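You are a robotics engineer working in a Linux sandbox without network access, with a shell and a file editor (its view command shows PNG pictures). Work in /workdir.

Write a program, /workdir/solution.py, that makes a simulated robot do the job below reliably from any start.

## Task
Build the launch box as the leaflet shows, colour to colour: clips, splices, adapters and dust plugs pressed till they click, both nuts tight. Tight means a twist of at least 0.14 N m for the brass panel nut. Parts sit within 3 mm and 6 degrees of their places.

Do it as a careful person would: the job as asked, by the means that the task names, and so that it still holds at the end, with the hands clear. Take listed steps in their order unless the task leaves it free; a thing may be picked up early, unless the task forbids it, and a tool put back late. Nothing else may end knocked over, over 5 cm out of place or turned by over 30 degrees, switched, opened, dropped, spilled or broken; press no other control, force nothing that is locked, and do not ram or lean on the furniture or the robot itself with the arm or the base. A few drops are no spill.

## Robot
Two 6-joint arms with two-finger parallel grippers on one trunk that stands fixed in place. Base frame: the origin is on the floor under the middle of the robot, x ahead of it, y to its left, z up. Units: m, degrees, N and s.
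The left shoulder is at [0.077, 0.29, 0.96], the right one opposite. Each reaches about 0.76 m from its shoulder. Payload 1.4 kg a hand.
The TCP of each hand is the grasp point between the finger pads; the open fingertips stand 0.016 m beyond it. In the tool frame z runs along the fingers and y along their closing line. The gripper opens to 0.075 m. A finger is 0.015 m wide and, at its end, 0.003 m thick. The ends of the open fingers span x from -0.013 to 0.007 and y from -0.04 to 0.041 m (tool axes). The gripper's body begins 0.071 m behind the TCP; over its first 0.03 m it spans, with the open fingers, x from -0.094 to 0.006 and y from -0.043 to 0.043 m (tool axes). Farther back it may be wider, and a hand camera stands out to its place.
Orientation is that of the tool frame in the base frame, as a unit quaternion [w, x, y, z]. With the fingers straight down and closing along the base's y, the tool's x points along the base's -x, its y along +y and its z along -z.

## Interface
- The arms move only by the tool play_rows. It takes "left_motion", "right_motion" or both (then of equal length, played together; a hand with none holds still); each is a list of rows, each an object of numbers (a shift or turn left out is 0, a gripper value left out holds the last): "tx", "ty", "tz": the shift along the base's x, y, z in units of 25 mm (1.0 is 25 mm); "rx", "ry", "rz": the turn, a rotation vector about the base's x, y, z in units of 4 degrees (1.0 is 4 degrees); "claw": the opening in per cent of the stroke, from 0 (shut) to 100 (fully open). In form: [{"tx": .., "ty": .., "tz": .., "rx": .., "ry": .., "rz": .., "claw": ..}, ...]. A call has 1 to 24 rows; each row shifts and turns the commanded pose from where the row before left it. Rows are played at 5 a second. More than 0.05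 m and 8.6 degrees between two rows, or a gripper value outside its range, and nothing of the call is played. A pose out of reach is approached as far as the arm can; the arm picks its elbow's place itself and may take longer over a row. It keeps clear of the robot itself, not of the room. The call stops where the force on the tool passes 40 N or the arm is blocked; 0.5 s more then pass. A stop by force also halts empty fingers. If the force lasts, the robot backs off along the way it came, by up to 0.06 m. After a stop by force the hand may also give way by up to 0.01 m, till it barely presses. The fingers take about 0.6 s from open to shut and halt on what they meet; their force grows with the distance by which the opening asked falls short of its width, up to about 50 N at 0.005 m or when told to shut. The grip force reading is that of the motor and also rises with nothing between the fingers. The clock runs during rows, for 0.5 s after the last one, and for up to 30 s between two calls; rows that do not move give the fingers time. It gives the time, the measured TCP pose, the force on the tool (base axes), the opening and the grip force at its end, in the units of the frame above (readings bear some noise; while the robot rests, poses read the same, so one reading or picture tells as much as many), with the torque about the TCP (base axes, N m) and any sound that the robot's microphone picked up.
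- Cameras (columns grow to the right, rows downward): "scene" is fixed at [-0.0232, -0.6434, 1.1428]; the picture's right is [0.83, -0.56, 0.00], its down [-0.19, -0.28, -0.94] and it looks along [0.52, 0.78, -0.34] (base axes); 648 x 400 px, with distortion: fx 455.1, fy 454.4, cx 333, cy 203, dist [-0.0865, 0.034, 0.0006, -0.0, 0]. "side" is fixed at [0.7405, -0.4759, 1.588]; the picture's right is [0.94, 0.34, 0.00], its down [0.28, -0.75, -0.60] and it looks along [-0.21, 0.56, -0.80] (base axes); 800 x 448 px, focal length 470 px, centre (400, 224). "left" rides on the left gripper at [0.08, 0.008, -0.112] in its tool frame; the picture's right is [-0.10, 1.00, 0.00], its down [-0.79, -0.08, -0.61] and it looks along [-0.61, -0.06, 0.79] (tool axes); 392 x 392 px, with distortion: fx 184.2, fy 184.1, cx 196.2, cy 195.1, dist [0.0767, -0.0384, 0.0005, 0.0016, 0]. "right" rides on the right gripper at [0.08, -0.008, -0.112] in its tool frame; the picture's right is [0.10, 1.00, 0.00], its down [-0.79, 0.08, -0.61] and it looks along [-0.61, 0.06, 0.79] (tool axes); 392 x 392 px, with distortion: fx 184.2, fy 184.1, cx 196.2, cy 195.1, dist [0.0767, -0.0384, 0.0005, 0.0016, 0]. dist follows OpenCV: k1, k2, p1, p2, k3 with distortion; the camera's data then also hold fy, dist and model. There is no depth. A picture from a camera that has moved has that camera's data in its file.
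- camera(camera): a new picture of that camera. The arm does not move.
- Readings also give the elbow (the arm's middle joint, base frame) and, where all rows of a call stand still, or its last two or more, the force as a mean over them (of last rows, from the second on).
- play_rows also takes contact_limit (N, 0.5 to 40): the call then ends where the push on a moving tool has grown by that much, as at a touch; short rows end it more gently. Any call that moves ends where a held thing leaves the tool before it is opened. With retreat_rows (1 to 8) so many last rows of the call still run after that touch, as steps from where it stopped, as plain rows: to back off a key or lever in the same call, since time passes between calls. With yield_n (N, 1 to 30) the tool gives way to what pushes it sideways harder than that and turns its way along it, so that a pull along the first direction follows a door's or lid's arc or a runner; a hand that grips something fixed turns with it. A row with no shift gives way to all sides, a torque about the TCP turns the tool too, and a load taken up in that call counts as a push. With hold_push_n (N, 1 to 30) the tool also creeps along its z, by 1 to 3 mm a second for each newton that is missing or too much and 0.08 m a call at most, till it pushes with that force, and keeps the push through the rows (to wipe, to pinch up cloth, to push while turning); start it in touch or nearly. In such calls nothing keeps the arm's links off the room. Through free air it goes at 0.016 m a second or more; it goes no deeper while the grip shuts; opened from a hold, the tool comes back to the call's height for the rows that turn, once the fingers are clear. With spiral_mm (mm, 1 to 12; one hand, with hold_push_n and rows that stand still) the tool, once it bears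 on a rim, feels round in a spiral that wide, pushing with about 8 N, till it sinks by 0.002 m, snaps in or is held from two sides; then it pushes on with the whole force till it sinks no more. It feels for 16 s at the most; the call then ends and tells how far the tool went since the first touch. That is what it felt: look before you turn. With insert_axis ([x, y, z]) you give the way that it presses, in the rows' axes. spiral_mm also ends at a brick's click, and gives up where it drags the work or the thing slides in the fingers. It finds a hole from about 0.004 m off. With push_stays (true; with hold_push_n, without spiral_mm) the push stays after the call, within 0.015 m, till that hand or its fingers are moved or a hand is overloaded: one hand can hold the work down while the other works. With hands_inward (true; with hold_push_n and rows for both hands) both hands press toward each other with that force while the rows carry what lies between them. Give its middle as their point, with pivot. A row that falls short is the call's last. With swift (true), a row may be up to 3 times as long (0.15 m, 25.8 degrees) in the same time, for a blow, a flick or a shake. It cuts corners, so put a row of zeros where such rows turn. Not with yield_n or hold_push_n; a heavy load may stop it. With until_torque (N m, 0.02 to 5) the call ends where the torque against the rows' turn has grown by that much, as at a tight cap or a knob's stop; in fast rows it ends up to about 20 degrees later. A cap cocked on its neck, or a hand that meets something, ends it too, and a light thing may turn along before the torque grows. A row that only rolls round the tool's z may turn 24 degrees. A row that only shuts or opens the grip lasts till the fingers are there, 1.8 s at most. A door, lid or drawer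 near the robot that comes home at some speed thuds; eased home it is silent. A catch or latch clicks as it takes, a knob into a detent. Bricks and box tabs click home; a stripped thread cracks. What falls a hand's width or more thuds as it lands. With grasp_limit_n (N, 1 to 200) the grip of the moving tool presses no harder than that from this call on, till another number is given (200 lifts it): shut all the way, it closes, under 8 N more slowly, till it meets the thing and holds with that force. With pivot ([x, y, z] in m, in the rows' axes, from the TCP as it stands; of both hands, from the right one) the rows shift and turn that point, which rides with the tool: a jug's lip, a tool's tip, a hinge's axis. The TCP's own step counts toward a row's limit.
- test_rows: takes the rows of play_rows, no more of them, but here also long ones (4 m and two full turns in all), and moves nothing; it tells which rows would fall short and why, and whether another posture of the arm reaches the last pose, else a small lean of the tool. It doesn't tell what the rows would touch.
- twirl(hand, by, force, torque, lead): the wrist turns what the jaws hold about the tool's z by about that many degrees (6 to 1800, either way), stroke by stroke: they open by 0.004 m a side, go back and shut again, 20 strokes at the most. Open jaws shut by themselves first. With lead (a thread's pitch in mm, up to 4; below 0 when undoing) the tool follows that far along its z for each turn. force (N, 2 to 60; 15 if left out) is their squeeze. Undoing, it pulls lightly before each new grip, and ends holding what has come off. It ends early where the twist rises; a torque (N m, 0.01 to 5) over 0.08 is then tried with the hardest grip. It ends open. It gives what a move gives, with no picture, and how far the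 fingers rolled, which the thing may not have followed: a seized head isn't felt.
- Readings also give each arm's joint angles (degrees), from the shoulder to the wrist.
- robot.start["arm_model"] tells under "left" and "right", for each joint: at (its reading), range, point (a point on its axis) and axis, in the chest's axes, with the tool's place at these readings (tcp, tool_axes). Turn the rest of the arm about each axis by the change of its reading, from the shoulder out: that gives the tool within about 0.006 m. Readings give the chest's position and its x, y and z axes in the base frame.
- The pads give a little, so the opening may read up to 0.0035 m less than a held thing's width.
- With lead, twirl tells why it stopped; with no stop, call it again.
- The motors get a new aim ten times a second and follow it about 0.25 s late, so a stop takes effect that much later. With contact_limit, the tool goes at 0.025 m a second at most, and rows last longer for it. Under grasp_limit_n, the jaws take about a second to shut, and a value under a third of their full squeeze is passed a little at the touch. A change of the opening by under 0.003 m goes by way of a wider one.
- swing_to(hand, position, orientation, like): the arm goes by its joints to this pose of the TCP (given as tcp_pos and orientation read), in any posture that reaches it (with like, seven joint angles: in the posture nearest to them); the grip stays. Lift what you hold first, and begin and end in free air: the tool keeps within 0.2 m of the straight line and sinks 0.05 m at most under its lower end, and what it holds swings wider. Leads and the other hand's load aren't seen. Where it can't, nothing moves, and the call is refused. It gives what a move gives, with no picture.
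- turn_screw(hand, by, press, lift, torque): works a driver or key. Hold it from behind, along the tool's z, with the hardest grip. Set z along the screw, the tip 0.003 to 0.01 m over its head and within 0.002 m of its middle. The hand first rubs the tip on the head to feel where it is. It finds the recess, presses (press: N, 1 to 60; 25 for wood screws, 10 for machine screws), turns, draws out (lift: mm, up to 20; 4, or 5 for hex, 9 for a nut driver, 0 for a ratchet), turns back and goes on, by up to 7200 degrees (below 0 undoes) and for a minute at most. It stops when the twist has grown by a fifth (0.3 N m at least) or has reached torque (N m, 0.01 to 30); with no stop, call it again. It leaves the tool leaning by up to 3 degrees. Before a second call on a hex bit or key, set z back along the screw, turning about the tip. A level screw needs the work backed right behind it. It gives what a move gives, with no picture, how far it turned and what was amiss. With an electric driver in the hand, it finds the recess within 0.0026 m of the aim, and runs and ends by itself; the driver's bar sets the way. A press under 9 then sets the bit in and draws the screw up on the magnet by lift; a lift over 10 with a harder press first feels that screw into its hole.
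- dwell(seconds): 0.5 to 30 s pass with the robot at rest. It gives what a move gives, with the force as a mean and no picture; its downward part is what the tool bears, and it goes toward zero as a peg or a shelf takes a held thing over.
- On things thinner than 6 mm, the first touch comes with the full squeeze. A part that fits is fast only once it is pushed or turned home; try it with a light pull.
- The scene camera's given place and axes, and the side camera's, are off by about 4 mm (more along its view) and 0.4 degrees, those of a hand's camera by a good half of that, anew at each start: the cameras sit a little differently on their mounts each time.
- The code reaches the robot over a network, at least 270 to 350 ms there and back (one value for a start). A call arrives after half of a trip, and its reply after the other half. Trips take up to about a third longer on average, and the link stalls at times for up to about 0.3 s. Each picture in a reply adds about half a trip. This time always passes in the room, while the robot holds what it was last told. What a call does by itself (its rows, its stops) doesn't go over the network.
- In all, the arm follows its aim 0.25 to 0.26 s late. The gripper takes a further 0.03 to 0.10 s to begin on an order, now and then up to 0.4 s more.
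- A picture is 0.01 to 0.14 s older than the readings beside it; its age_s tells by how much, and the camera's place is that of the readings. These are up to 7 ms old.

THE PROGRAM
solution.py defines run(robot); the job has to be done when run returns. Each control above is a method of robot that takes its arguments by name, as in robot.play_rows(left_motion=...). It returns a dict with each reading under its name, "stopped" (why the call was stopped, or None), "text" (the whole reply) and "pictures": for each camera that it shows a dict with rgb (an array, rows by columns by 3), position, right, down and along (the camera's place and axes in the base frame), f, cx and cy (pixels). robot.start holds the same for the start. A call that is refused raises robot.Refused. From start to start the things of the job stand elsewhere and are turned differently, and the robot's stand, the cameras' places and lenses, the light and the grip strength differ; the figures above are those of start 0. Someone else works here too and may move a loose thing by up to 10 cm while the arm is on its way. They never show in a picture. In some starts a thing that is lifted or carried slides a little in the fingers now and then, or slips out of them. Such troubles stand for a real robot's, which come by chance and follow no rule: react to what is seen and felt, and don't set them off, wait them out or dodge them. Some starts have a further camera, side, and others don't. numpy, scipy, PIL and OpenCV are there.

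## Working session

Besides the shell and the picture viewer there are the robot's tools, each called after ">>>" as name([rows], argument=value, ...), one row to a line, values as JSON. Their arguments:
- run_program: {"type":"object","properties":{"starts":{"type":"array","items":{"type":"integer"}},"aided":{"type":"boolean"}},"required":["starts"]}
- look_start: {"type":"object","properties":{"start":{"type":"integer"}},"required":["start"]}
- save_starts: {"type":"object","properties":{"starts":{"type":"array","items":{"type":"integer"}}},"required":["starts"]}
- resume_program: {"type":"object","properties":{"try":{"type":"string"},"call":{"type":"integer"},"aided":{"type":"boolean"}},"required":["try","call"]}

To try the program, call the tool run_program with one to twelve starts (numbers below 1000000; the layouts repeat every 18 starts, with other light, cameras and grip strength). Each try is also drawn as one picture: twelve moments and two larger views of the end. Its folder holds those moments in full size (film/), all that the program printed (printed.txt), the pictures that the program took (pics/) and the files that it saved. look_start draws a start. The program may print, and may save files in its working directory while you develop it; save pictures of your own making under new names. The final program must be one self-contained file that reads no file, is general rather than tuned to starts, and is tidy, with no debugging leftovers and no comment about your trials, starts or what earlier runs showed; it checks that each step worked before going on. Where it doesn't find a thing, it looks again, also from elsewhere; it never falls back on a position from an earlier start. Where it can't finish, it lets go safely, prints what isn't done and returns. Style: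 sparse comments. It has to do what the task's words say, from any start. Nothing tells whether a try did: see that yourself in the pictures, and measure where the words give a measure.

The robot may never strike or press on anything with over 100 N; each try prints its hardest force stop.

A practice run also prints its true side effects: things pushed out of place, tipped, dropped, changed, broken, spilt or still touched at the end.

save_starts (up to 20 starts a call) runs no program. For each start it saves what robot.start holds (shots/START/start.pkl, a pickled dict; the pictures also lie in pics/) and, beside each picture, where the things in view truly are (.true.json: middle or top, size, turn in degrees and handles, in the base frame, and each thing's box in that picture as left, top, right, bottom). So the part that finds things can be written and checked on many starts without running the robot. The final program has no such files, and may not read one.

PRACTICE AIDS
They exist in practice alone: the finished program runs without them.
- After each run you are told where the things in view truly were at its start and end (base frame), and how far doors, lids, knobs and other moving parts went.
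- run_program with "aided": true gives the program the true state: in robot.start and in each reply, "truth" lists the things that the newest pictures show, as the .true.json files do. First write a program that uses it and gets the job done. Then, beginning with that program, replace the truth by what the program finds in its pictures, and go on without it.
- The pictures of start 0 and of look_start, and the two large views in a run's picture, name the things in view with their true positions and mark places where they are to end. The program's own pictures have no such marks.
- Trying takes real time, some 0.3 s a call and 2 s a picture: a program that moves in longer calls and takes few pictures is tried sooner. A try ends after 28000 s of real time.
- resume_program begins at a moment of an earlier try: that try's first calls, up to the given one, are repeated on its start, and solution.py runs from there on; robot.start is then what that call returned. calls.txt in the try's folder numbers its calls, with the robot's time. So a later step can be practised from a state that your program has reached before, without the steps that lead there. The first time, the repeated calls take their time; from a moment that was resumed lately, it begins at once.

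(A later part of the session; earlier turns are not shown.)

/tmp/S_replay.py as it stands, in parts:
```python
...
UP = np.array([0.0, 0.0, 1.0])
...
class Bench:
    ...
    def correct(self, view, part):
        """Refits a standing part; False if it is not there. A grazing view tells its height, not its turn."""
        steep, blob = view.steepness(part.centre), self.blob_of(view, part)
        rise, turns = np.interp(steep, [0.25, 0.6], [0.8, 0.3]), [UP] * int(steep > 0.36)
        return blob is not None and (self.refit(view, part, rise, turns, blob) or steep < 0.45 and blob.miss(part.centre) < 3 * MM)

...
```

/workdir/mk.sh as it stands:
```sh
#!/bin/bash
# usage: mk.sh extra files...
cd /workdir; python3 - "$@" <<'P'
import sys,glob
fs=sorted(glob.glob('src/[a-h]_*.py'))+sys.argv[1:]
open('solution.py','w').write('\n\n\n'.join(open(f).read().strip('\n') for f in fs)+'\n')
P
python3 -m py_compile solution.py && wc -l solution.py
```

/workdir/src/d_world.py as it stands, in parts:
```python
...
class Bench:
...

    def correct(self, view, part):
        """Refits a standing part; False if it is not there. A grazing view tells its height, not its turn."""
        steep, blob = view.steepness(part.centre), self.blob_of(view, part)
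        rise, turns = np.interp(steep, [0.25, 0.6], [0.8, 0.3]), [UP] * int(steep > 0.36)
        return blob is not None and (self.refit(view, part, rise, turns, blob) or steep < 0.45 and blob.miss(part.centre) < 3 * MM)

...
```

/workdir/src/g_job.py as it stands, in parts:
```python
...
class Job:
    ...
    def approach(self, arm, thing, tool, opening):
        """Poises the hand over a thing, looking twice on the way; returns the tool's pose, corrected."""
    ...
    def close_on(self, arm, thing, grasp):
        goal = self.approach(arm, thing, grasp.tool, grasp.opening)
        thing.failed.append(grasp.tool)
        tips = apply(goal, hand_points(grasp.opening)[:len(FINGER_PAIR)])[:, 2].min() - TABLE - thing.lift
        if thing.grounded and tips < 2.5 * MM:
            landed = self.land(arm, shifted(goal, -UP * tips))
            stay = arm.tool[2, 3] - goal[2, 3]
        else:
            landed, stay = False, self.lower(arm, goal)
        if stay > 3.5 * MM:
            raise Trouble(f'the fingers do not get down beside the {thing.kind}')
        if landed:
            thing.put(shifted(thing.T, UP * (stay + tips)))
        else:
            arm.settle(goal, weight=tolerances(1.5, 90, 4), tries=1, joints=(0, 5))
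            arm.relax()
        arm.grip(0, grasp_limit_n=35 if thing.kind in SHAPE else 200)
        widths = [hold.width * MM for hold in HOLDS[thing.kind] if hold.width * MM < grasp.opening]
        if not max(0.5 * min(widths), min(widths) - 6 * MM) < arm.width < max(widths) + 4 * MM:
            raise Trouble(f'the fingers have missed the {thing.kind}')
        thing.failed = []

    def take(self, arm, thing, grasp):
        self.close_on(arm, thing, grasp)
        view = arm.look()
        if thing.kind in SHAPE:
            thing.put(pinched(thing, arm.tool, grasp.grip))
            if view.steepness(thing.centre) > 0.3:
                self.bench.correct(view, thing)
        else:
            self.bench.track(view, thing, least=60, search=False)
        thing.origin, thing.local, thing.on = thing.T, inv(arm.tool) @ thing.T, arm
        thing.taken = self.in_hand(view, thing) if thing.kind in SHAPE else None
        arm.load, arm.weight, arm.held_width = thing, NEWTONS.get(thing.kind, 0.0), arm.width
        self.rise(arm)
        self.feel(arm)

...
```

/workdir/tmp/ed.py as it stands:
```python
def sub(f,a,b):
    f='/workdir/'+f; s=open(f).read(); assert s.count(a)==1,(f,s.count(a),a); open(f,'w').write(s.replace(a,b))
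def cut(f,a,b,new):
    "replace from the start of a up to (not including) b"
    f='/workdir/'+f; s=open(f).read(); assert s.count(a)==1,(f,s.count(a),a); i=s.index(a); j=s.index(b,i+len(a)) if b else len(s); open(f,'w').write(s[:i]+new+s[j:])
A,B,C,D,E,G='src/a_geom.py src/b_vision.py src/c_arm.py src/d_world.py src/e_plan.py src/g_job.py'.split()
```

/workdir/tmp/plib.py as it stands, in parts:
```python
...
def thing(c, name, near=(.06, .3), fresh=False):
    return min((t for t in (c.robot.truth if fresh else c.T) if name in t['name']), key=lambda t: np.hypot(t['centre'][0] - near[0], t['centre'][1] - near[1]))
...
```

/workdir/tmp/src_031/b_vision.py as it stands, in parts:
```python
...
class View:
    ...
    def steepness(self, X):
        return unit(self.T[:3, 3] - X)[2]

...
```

```bash
cd /workdir; grep -E "plug|width" /tmp/f2.txt | tail -52 | cut -c1-130;  grep -E "plug|width" /tmp/f9.txt | tail -36 | cut -c1-130; grep -E "plug" -A1 runs/031_start13/trace.txt | tail -30 | cut -c1-150
```

```text
 1958 #1201  inspect plug/4(446,343,0.0 y109 t0)
            -> True plug/4(446,343,0.0 y115 t0)
 1963 #1205  take left plug/4(446,343,0.0 y115 t0) G(c2.8 p0 o22)
            -> width 5.8 grip [ 0.51  0.35 -0.38 -0.01  0.03 -6.43]
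 1974 #1214  fit green dust plug
Trying again: the plug does not go in.
 2117 #1330 do green dust plug
 2120 #1332  inspect plug/4(423,163,0.0 y90 t0)
            -> True plug/4(423,163,0.0 y96 t0)
 2127 #1336  take left plug/4(423,163,0.0 y96 t0) G(c2.8 p0 o22)
            -> width 5.5 grip [ 0.45  0.11 -0.13  0.   -0.02 -1.16]
 2138 #1345  fit green dust plug
Trying again: the plug does not go in.
 2290 #1467 do green dust plug
 2294 #1469  inspect plug/4(378,70,0.0 y57 t0)
            -> True plug/4(379,71,0.0 y59 t0)
 2301 #1473  take left plug/4(379,71,0.0 y59 t0) G(c2.8 p0 o22)
            -> width 6.0 grip [ 0.5   0.13 -0.28  0.01 -0.28 -5.07]
 2313 #1483  fit green dust plug
   [fake] 2337 fitted green plug
 2342 #1501 do beige dust plug
 2342 #1501  inspect plug/3(394,-367,0.0 y56 t0)
            -> True plug/3(394,-367,0.0 y57 t0)
 2349 #1506  shift plug/3(394,-367,0.0 y57 t0)
 2349 #1506   take right plug/3(394,-367,0.0 y57 t0) G(c0.2 p0 o22)
             -> width 5.5 grip [-0.2   0.02  0.17 -0.    0.02 -0.58]
 2375 #1522  inspect plug/3(345,-8,0.0 y16 t0)
            -> True plug/3(345,-9,0.0 y16 t0)
 2388 #1527  take left plug/3(345,-9,0.0 y16 t0) G(c3.2 p0 o22)
            -> width 5.7 grip [-0.35 -0.2  -0.05  0.   -0.02 -0.17]
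 2400 #1537  fit beige dust plug
   [fake] 2417 fitted beige plug
 2421 #1549 do teal dust plug
 2421 #1549  inspect plug/5(470,-209,-0.0 y0 t0)
            -> True plug/5(471,-209,0.0 y91 t0)
 2432 #1554  shift plug/5(471,-209,0.0 y91 t0)
 2432 #1554   take right plug/5(471,-209,0.0 y91 t0) G(c0.2 p10 o22)
             -> width 5.8 grip [ 0.48  0.28 -0.09 -0.   -0.07  4.41]
 2460 #1572  inspect plug/5(345,32,0.0 y86 t0)
            -> True plug/5(346,32,0.0 y80 t0)
 2473 #1577  take left plug/5(346,32,0.0 y80 t0) G(c2.4 p0 o22)
            -> width 5.7 grip [ 0.05  0.49  0.27  0.01 -0.16 -6.31]
 2491 #1589  fit teal dust plug
Trying again: the plug does not go in.
 2648 #1719 do teal dust plug
 2653 #1721  inspect plug/5(365,58,0.0 y-160 t0)
            -> True plug/5(365,58,0.0 y26 t0)
 2660 #1725  take left plug/5(365,58,0.0 y26 t0) G(c2.4 p0 o22)
            -> width 5.7 grip [ 0.64 -0.68  0.98  0.01 -0.14 -4.98]
 2673 #1735  fit teal dust plug
   [fake] 2686 fitted teal plug
troubles 5 last teal dust plug
 1639 #1001  inspect plug/4(731,-87,0.8 y0 t0)
            -> True plug/4(731,-88,0.0 y66 t0)
 1655 #1007  shift plug/4(731,-88,0.0 y66 t0)
 1655 #1007   take right plug/4(731,-88,0.0 y66 t0) G(c7.5 p56 o27)
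             -> width 9.1 grip [-0.61 -0.   -0.3   0.    0.23  0.  ]
 1683 #1026  inspect plug/4(431,126,0.0 y53 t0)
            -> True plug/4(428,130,0.0 y54 t0)
 1701 #1032  take left plug/4(428,130,0.0 y54 t0) G(c3.0 p0 o22)
            -> width 5.7 grip [-0.16  0.06  0.19  0.    0.04  0.04]
 1716 #1043  fit green dust plug
   [fake] 1730 fitted green plug
 1734 #1054 do beige dust plug
 1734 #1054  inspect plug/3(727,3,0.7 y0 t0)
            -> True plug/3(725,4,0.0 y53 t0)
 1740 #1058  shift plug/3(725,4,0.0 y53 t0)
 1740 #1058   take right plug/3(725,4,0.0 y53 t0) G(c15.2 p58 o27)
             -> width 7.3 grip [ 0.21  0.    0.24  0.    0.79 -0.  ]
 1782 #1081  inspect plug/3(435,133,0.0 y15 t0)
            -> True plug/3(433,140,0.0 y14 t0)
 1799 #1087  take left plug/3(433,140,0.0 y14 t0) G(c2.8 p0 o22)
            -> width 5.7 grip [-0.14 -0.04 -0.14 -0.    0.11 -1.43]
 1813 #1097  fit beige dust plug
   [fake] 1824 fitted beige plug
 1828 #1107 do teal dust plug
 1828 #1107  inspect plug/5(460,-269,-0.1 y0 t0)
            -> True plug/5(460,-270,0.0 y77 t0)
 1838 #1112  shift plug/5(460,-270,0.0 y77 t0)
 1838 #1112   take right plug/5(460,-270,0.0 y77 t0) G(c0.2 p10 o22)
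             -> width 5.8 grip [ 0.46 -0.08 -0.13  0.    0.07  0.58]
 1865 #1129  inspect plug/5(358,-15,0.0 y28 t0)
            -> True plug/5(358,-15,0.0 y27 t0)
 1877 #1134  take left plug/5(358,-15,0.0 y27 t0) G(c2.4 p0 o22)
            -> width 6.0 grip [-0.01  0.11 -0.32  0.    0.3   0.2 ]
 1891 #1145  fit teal dust plug
   [fake] 1904 fitted teal plug
troubles 1 last teal dust plug
  250 #184 bring_case 
--
 4307 #2985 do blue dust plug
 4307 #2985  inspect plug/6(459,-358,0.2 y0 t0)
            -> True plug/6(460,-359,0.0 y146 t0)
 4318 #2992  shift plug/6(460,-359,0.0 y146 t0)
 4318 #2992   take right plug/6(460,-359,0.0 y146 t0) G(c0.1 p0 o22)
             -> width 5.1 grip [ 0.33 -1.01 -0.01  0.04  0.68  6.69]
--
 4352 #3015  inspect plug/6(333,25,0.0 y-57 t0)
            -> True plug/6(335,23,0.0 y116 t0)
 4365 #3020  take left plug/6(335,23,0.0 y116 t0) G(c2.6 p0 o22)
            -> width 5.1 grip [-2.27  0.    2.65 -0.    0.42  0.  ]
 4382 #3031  fit blue dust plug
         touch 1 aim [0. 0.] at [ 0.32 -0.1 ] out [0.21 0.98] rot [ 0.39 -0.17 -0.7 ] sunk 5.8 F [-1.3  0.1  1.3] J6 93
--
 4416 #3057 do green dust plug
 4416 #3057  inspect plug/4(336,-207,0.0 y74 t0)
            -> True plug/4(321,-201,0.0 y70 t103)
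 4435 #3071  shift plug/4(321,-201,0.0 y70 t103)
 4435 #3071   take right plug/4(321,-201,0.0 y70 t103) G(c5.5 p38 o29)
Trying again: swing_to was refused: it found no way there; nothing moved.
 4456 #3087 do green dust plug
 4456 #3087  bring_case 
--
 4465 #3090  inspect plug/4(321,-201,-0.0 y69 t103)
            -> True plug/4(321,-202,0.0 y70 t103)
 4477 #3097  shift plug/4(321,-202,0.0 y70 t103)
 4477 #3097   take left plug/4(321,-202,0.0 y70 t103) G(c5.8 p53 o29)
             -> width 10.8 grip [-0.    0.42 -0.79 -0.24 -0.   -0.  ]
```

```bash
cd /workdir; grep -h -A1 -E "take left (splice|adapter|plug).* p0 " runs/031_*/trace.txt | grep -v "^--" | paste - - | awk '{print $5, $0}' | sed -E 's/\(.*-> width/ w/' | sort | cut -c1-90 | head -70
```

```text
adapter/3 w 10.8 grip [-0.15  0.22  0.58 -0.   -0.31  0.66]
adapter/4 w 10.8 grip [ 0.95  0.4   0.64 -0.01  0.4  -3.49]
adapter/5 w 10.8 grip [-3.55  0.33  1.05 -0.04  1.49 -3.34]
adapter/6 w 10.8 grip [ 0.6   0.42  1.36  0.01 -0.29 -3.59]
plug/5 w 5.0 grip [-0.97  0.7   1.21 -0.    0.23 -1.71]
plug/6 w 5.1 grip [-2.27  0.    2.65 -0.    0.42  0.  ]
splice/7 w 15.8 grip [-0.58 -2.23 -1.58 -0.    0.32 -1.8 ]
splice/7 w 15.8 grip [-3.36 -3.14 -2.06 -0.01  0.88 -1.71]
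splice/7 w 4.0 grip [-0.45 -0.21 -1.96 -0.    0.28 -0.63]
splice/7 w 4.2 grip [ 0.03  0.84 -0.72 -0.   -0.4   1.24]
splice/7 w 4.2 grip [ 0.69  0.57 -0.16 -0.   -0.41  0.27]
splice/7 w 5.2 grip [-0.62 -0.29  0.08  0.    0.8   0.2 ]
splice/7 w 5.2 grip [-0.98 -0.35  0.41  0.    0.99  0.53]
splice/7 w 5.3 grip [ 0.04 -0.51  0.14  0.    0.78  0.27]
splice/7 w 5.3 grip [ 0.71  0.91  1.07 -0.   -0.52  0.71]
splice/7 w 5.3 grip [ 0.77  0.99  1.59 -0.   -0.15  2.99]
splice/7 w 5.3 grip [ 0.77 -0.4   0.8   0.   -0.39 -0.6 ]
splice/7 w 5.3 grip [ 1.04  0.8   0.52 -0.01 -0.97  0.82]
splice/7 w 5.3 grip [ 1.51  0.4   1.75 -0.   -0.32  1.07]
splice/7 w 5.3 grip [-0.39  0.65 -1.05 -0.    0.46 -1.24]
splice/7 w 5.3 grip [-0.7  -0.7   0.2   0.    0.82  0.14]
splice/7 w 5.3 grip [-0.84 -0.7   1.83  0.    0.4   1.27]
splice/7 w 5.3 grip [-0.93  1.04  0.92  0.    0.28  0.89]
splice/7 w 5.3 grip [-1.06 -0.48  0.36 -0.    0.16 -1.11]
splice/7 w 5.3 grip [1.16 0.33 0.27 0.   0.25 1.15]
splice/7 w 5.4 grip [ 0.23 -0.01  0.87  0.   -0.09 -0.96]
splice/7 w 5.4 grip [ 1.7   0.27  0.27 -0.   -0.03  1.22]
splice/7 w 5.4 grip [ 3.42  0.65  0.88 -0.02 -1.41  1.29]
splice/7 w 5.4 grip [-1.74 -0.45  3.01  0.01  0.44  1.31]
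splice/7 w 5.6 grip [-0.71  1.13  2.23 -0.01  0.66 -2.54]
splice/7(393,599,0.0   807 #602  take left splice/7(393,599,0.0 y58 t0) G(c3.2 p0 o22)	Try
splice/7(405,-29,0.0   728 #552  take left splice/7(405,-29,0.0 y138 t0) G(c4.2 p0 o22)	Tr
splice/7(436,225,0.0  1097 #809  take left splice/7(436,225,0.0 y48 t0) G(c3.0 p0 o22)	Try
splice/7(439,165,0.0   957 #724   take left splice/7(439,165,0.0 y147 t117) G(c19.4 p0 o50
splice/7(446,217,0.0   909 #665  take left splice/7(446,217,0.0 y45 t0) G(c3.0 p0 o22)	Try
splice/7(446,217,0.0   966 #707  take left splice/7(446,217,0.0 y45 t0) G(c13.0 p0 o22)	Tr
splice/7(446,217,0.0   994 #729  take left splice/7(446,217,0.0 y45 t0) G(c18.0 p0 o22)	Tr
splice/7(446,218,0.0   937 #685  take left splice/7(446,218,0.0 y45 t0) G(c8.0 p0 o22)	Try
splice/7(447,123,0.0  1206 #883  take left splice/7(447,123,0.0 y52 t0) G(c3.1 p0 o22)	Try
splice/7(447,124,0.0  1247 #917  take left splice/7(447,124,0.0 y51 t0) G(c7.2 p0 o15)	Try
splice/7(447,125,0.0  1394 #1041  take left splice/7(447,125,0.0 y52 t0) G(c10.2 p0 o22)	G
splice/7(448,124,0.0  1332 #985  take left splice/7(448,124,0.0 y52 t0) G(c8.1 p0 o22)	Try
```

```bash
cd /workdir/tmp; python3 - <<'P'
from ed import *
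sub(D,"def correct(self, view, part):","def correct(self, view, part, turning=True):")
sub(D,"[UP] * int(steep > 0.36)","[UP] * int(turning and steep > 0.36)")
sub(G,"""            if view.steepness(thing.centre) > 0.3:
                self.bench.correct(view, thing)""","""            if view.steepness(thing.centre) > 0.3:
                self.bench.correct(view, thing, turning=arm.width > 0.03)""")
P
cd ..; ./mk.sh tmp/dev.py tmp/w.py; sed -n 190,470p src/b_vision.py
```

```text
2638 solution.py
        classes[(hue >= low) & (hue < high) & (saturation > least) & (saturation * rgb.mean(-1) > 12)] = k
    return classes


class Blob(namedtuple('Blob', 'hue pixels eye ray angle saturation whole')):
    """A patch of colour; angle is the solid angle that it fills."""

    def at_height(self, z):
        return self.eye + self.ray * (z - self.eye[2]) / min(self.ray[2], -1e-3)

    def miss(self, X):
        return norm(np.cross(self.ray, X - self.eye))

    def slenderness(self):
        narrow, wide = np.linalg.eigvalsh(np.cov(self.pixels.T))
        return np.sqrt(wide / (narrow + 0.1))

    def area(self, X):
        return self.angle * norm(X - self.eye) ** 2


class View:
    """One picture. T is the camera's pose; hand marks the gripper, hidden all that edge fits skip."""

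    def __init__(self, pic):
        self.rgb = np.asarray(pic['rgb'], np.float32)[..., :3]
        self.size = np.array(self.rgb.shape[1::-1])
        self.f = np.array([pic['f'], pic.get('fy') or pic['f']], float)
        self.c = np.array([pic['cx'], pic['cy']], float)
        self.k = np.zeros(5) if pic.get('dist') is None else np.array(pic['dist'], float)
        U, _, Vt = np.linalg.svd(np.column_stack([pic['right'], pic['down'], pic['along']]))
        self.T = pose(U @ Vt, pic['position'])
        self.hand = self.hidden = np.zeros(self.rgb.shape[:2], bool)
        self.cast = colour_cast(self.rgb)
        self.balanced = self.rgb / self.cast
        self.colours = classify(self.balanced)

    def distort(self, n):
        x, y = n[..., 0], n[..., 1]
        r = np.minimum(x * x + y * y, 2.2)
        k1, k2, p1, p2, k3 = self.k
        g = 1 + r * (k1 + r * (k2 + r * k3))
        return np.stack([x * g + 2 * p1 * x * y + p2 * (r + 2 * x * x),
                         y * g + 2 * p2 * x * y + p1 * (r + 2 * y * y)], -1)

    def project(self, X):
        return self.distort(np.clip(X[..., :2] / np.maximum(X[..., 2:], 1e-3), -4, 4)) * self.f + self.c

    def pixel(self, X):
        return self.project(apply(inv(self.T), X))

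    def rays(self, uv):
        d = (np.asarray(uv, float) - self.c) / self.f
        n = d.copy()
        for _ in range(6):
            n += d - self.distort(n)
        return unit(np.concatenate([n, np.ones_like(n[..., :1])], -1))

    def steepness(self, X):
        return unit(self.T[:3, 3] - X)[2]

    def shows(self, uv, margin=3):
        inside = (uv >= margin).all(-1) & (uv <= self.size - 1 - margin).all(-1)
        ij = np.int32(np.clip(uv + 0.5, 0, self.size - 1))
        return inside & ~self.hidden[ij[..., 1], ij[..., 0]]

    def sample(self, uv):
        uv = uv.astype(np.float32)
        return cv2.remap(self.rgb, uv[..., 0], uv[..., 1], cv2.INTER_CUBIC, borderMode=cv2.BORDER_REPLICATE)

    def covered(self, pieces, grow=0):
        """Mask of the convex hulls of sets of points."""
        mask, camera = np.zeros(self.hidden.shape, np.uint8), inv(self.T)
        for X in pieces:
            X = apply(camera, X)
            X = X[X[:, 2] > 0.01]
            if len(X) > 2:
                cv2.fillConvexPoly(mask, cv2.convexHull(np.int32(self.project(X) * 8)), 1, shift=3)
        return grown(mask, grow)

    def blobs(self, hue, skip=False):
        """Patches of one colour class, largest first."""
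        own = (self.colours == hue) & ~(self.hand | skip)
        count, labels = cv2.connectedComponents(np.uint8(grown(own, 1)))
        rows, columns = np.nonzero(own)
        label, beside_hand, out = labels[rows, columns], grown(self.hand, 1), []
        for k in np.flatnonzero(np.bincount(label, minlength=count) >= 10):
            uv = np.c_[columns, rows][label == k]
            ray, at = self.rays(uv.mean(0)), tuple(uv.T[::-1])
            whole = (uv > 0).all() and (uv < self.size - 1).all() and not beside_hand[at].any()
            out.append(Blob(hue, uv, self.T[:3, 3], self.T[:3, :3] @ ray, len(uv) * ray[2] ** 3 / self.f.prod(),
                            np.percentile(hue_saturation(self.balanced[at])[1], 80), whole))
        return sorted(out, key=lambda b: -b.angle)


def visible_edges(view, model, M):
    """Edge points of a model at M (in the camera's frame), with image normals and colour steps."""
    eye = inv(M)[:3, 3]
    P, T = model.edges(eye)
    X = apply(M, P)
    keep = (X[:, 2] > 0.03) & view.shows(view.project(X))
    P, T = P[keep], T[keep]
    keep = model.cast(eye, unit(P - eye))[0] > norm(P - eye, axis=1) - 0.4 * MM
    P, T = P[keep], T[keep]
    uv = view.project(apply(M, P))
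    N = unit(view.project(apply(M, P + T * 1e-4)) - uv)[:, ::-1] * [-1, 1]
    beside = uv + N * np.array([-1.4, -0.3, 0.3, 1.4])[:, None, None]
    rgb = model.rgb[model.cast(eye, view.rays(beside.reshape(-1, 2)) @ M[:3, :3])[1]].reshape(4, -1, 3)
    keep = (rgb[1] != rgb[2]).any(1) & (rgb[0] == rgb[1]).all(1) & (rgb[2] == rgb[3]).all(1)
    return P[keep], N[keep], unit(rgb[2] - rgb[1])[keep]


def match_edges(view, uv, N, step, reach):
    """The nearest strong colour step along each normal, and a weight for it."""
    s = np.arange(-reach - 0.75, reach + 0.76, 0.25)
    line = uv[:, None] + N[:, None] * s[:, None]
    side = N[:, None, ::-1] * [0.7, -0.7]
    g = np.einsum('nsc,nc->ns', sum(view.sample(line + e * side) for e in (-1, 0, 1)) / 3, step)
    g, s = g[:, 4:] - g[:, :-4], s[3:-3]
    peak = (g[:, 1:-1] >= g[:, :-2]) & (g[:, 1:-1] > g[:, 2:])
    j = (g[:, 1:-1] * peak * np.exp(-0.5 * (s / reach) ** 2)).argmax(1)
    i = np.arange(len(uv))
    a, b, c = g[i, j], g[i, j + 1], g[i, j + 2]
    good = peak[i, j] & (b > 7)
    offset = np.where(good, s[j] + 0.125 * (a - c) / np.minimum(a - 2 * b + c, -1e-6), 0)
    return uv + N * offset[:, None], good * np.clip(b / 30, 0, 1)


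def fit_edges(view, model, M, reaches, spread, least):
    """Refines M. Returns it with the share of edges met and the information on its twist."""
    start, prior = M, np.diag((0.3 / np.array(spread)) ** 2)
    for n, reach in enumerate(reaches):
        if n % 2 == 0 or n == len(reaches) - 1:
            P, N, step = visible_edges(view, model, M)
        if len(P) < 25:
            return M, 0.0, prior
        found, weight = match_edges(view, view.project(apply(M, P)), N, step, reach)
        for _ in range(3):
            r, J = jacobian(lambda v: ((view.project(apply(M @ twist(v), P)) - found) * N).sum(1), np.zeros(6), 1e-5)
            w = weight / (1 + (r / (0.15 * reach)) ** 2)
            H = J.T @ (J * w[:, None])
            M = M @ twist(-np.linalg.solve(H + prior, J.T @ (w * r) + prior @ untwist(inv(start) @ M)))
    return M, np.sum((weight > 0) & (abs(r) < 0.6)) / max(len(r), least), H + prior


# ---------------------------------------------------------------- small parts in pictures

def slab_faces(solid):
    """Faces of a slab: corner points, outward normal, and the shading channels that they feed."""
    _, c, h, mark = solid
    low, high = rings(solid)
    faces = [(high, UP), (low, -UP)]
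    if h[2] > 1e-4:
        faces += [(np.array([low[i - 1], low[i], high[i], high[i - 1]]), unit((low[i - 1] + high[i]) / 2 - c))
                  for i in range(len(low))]
    out = []
    for points, n in faces:
        feed = [0, 0, 0, 1] if mark == 'dark' else np.r_[n ** 2, 0] * (mark != 'none')
        out.append((points, n, tuple(255.0 * np.array(feed)), mark == 'light'))
    return out


class Shape(Solids):
    """A small part as a stack of slabs, drawn as coverage maps for its differently lit faces."""
    FINE = 5

    def __init__(self, slabs, matt=0.5):
        super().__init__(slabs)
        self.matt = matt
        self.light = any(s[3] == 'light' for s in slabs)
        faces = [(s[1][2], f) for s in slabs for f in slab_faces(s)]
        self.level = np.array([z for z, _ in faces])
        self.span = np.array([s[2][2] + (s[2][2] < 1e-4) * 2 * MM for s in slabs for _ in slab_faces(s)])
        self.points = np.vstack([f[0] for _, f in faces])
        self.ends = np.cumsum([0] + [len(f[0]) for _, f in faces])
        self.normals = np.array([f[1] for _, f in faces])
        self.feeds = [f[2] for _, f in faces]
        self.cap = np.array([f[3] for _, f in faces])

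    def sides(self):
        """The orientations in which the part can lie on its side, with its top toward x."""
        out, a = [], rad(np.arange(50, 131))
        for axis in range(1 if self.lathed else 2):
            height = ((self.hull - self.middle)[:, [axis, 2]] @ [np.sin(a), -np.cos(a)]).max(0)
            out += [rot_y(a[i]) @ rot_z(-axis * np.pi / 2) for i in range(12, 69) if height[i - 12:i + 13].argmin() == 12]
        return out

    def draw(self, view, M, up, corner, size):
        eye, bright = inv(M)[:3, 3], self.cap & (self.normals @ up > 0.7)
        uv = np.int32(((view.project(apply(M, self.points)) - corner + 0.5) * self.FINE - 0.5) * 16)
        canvas = np.zeros((size[1] * self.FINE, size[0] * self.FINE, 4), np.uint8)
        front = np.flatnonzero(((eye - self.points[self.ends[:-1]]) * self.normals).sum(1) > 0)
        for i in front[np.argsort((self.span - abs(self.level - eye[2]))[front], kind='stable')]:
            cv2.fillConvexPoly(canvas, uv[self.ends[i]:self.ends[i + 1]], (0, 0, 0, 255) if bright[i] else self.feeds[i], shift=4)
        return np.float32(cv2.resize(canvas, tuple(int(v) for v in size), interpolation=cv2.INTER_AREA)) / 255


class Patch:
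    """The pixels round a part, reduced to how much of the part's colour each one holds."""

    def __init__(self, view, hue, centre, radius, screened, alike):
        """The part may be covered where screened, and other things of its colour may show where alike."""
        self.view, self.camera = view, inv(view.T)
        X = apply(self.camera, centre)
        uv = view.project(X)
        reach = np.ptp(view.project(X + radius * np.r_[np.eye(3), -np.eye(3)]), axis=0) / 2 + 4
        self.corner = np.int32(np.clip(uv - reach, 0, view.size - 8))
        self.size = np.int32(np.clip(uv + reach + 1, self.corner + 8, view.size)) - self.corner
        window = np.s_[self.corner[1]:self.corner[1] + self.size[1], self.corner[0]:self.corner[0] + self.size[0]]
        rgb, classes = view.balanced[window], view.colours[window]
        own = classes == hue
        self.use = ~grown(cv2.erode(np.uint8((classes > 0) & ~own), np.ones((3, 3))), 3)
        screened, alike = screened[window], alike[window]
        own &= self.use & ~alike
        self.floor, self.ceiling = np.where(alike, 0, -9)[self.use], np.where(screened, 0, 9)[self.use]
        self.clear = ~(screened | alike)[self.use]
        self.count = int(own.sum())
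        mean = rgb[own].mean(0) if self.count else np.array(RGB[next(k for k in CLASS if CLASS[k] == hue)], float)
        around = np.r_[rgb[self.use & ~grown(classes == hue, 3)], np.full((20, 3), 60.0)]
        tint = rgb @ np.linalg.solve(around.T @ around / len(around) + 30 * np.eye(3), mean)
        light = rgb @ [0.299, 0.587, 0.114]
        self.inner = ~(grown(~own, 1) | screened)
        self.tint = tint[self.use] / (np.percentile(tint[own], 80) if self.count else np.inf)
        self.light = np.float32(light / (np.percentile(light[own], 65) if self.count else 100))

    def misfit(self, shape, T):
        """Residuals of the part at T: its outline in the blurred colour, its faces in the brightness."""
        faces = cv2.GaussianBlur(shape.draw(self.view, self.camera @ T, T[2, :3], self.corner, self.size), (3, 3), 0.45)
        cover = faces.sum(2)
        solid = cover ** 6 * self.use + 1e-6
        around = cv2.GaussianBlur(solid * self.light, (5, 5), 0.8) / cv2.GaussianBlur(solid, (5, 5), 0.8)
        lit = cover * (solid * self.light + (1 - solid) * around)
        B = cv2.GaussianBlur(np.dstack([cover, faces[..., 3], lit]), (7, 7), 1.15)[self.use]
        expect = np.array([0.9, 0, 0] if shape.light else [0.2, 0, 0.75])
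        a = np.linalg.solve(B.T * self.clear @ B + 3 * np.eye(3), B.T * self.clear @ self.tint + 3 * expect)
        a *= max(1.0, 0.7 / max(a[0] + a[2], 0.1))
        C, light = faces[self.inner], self.light[self.inner]
        expect = np.r_[0.6 + 0.45 * T[2, :3] ** 2, 1.3 if shape.light else 0.4]
        b = np.linalg.solve(C.T @ C + np.eye(4), C.T @ light + expect)
        b[3] = max(b[3], 1.5 * b[:3].mean()) if shape.light else min(b[3], 0.8 * b[:3].mean())
        return np.r_[np.clip(B @ a - self.tint, self.floor, self.ceiling), shape.matt * (C @ b - cover[self.inner] * light)]


def refine(residual, x, step, rounds=6):
    """Gauss-Newton with central differences; returns the parameters and the sum of squares."""
    r = residual(x)
    for _ in range(rounds):
        J = np.column_stack([(residual(x + e) - residual(x - e)) / 2 for e in np.diag(step)])
        d = -np.linalg.solve(J.T @ J + 1e-3 * np.eye(len(x)), J.T @ r)
        d /= max(1.0, abs(d).max() / 8)
        for gain in (1.0, 0.4):
            trial = residual(x + gain * d * step)
            if trial @ trial < r @ r:
                x, r = x + gain * d * step, trial
                break
        else:
            break
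        if abs(d).max() < 0.15:
            break
    return x, float(r @ r)


SHAPE = {kind: Shape(slabs, 0.05 if kind == 'nut' else 0.4) for kind, slabs in SHAPES.items()}


def fit_part(shape, patches, T, freedom, spread, rounds=6):
    """Fits a part's pose. Each row of freedom is a shift and a turn about its middle, with its spread."""
    middle, freedom, spread = apply(T, shape.middle), np.asarray(freedom, float), np.asarray(spread, float)

    def at(x):
        v = x @ freedom
        return shifted(turned(T, v[3:], middle), v[:3])

    def residual(x):
        return np.concatenate([p.misfit(shape, at(x)) for p in patches] + [0.3 * x / spread])

    step = np.where(norm(freedom[:, :3], axis=1) > 0, 0.35 * MM, rad(2.5))
    x, cost = refine(residual, np.zeros(len(step)), step, rounds)
    return at(x), cost / max(1, sum(p.count for p in patches))
```

```bash
cd /workdir/tmp; python3 - <<'P'
from ed import *
sub(G,"""        goal = self.approach(arm, thing, grasp.tool, grasp.opening)
        thing.failed.append(grasp.tool)
""","""        thing.failed.append(grasp.tool)
        goal = self.approach(arm, thing, grasp.tool, grasp.opening)
""")
P
cd ..; ./mk.sh tmp/dev.py tmp/w.py; rm -rf tmp/src_032; cp -r src tmp/src_032; df -h /workdir | tail -1; du -sh runs
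```

```text
2638 solution.py
/dev/vda        252G   12G   70G  15% /
8.7G	runs
```

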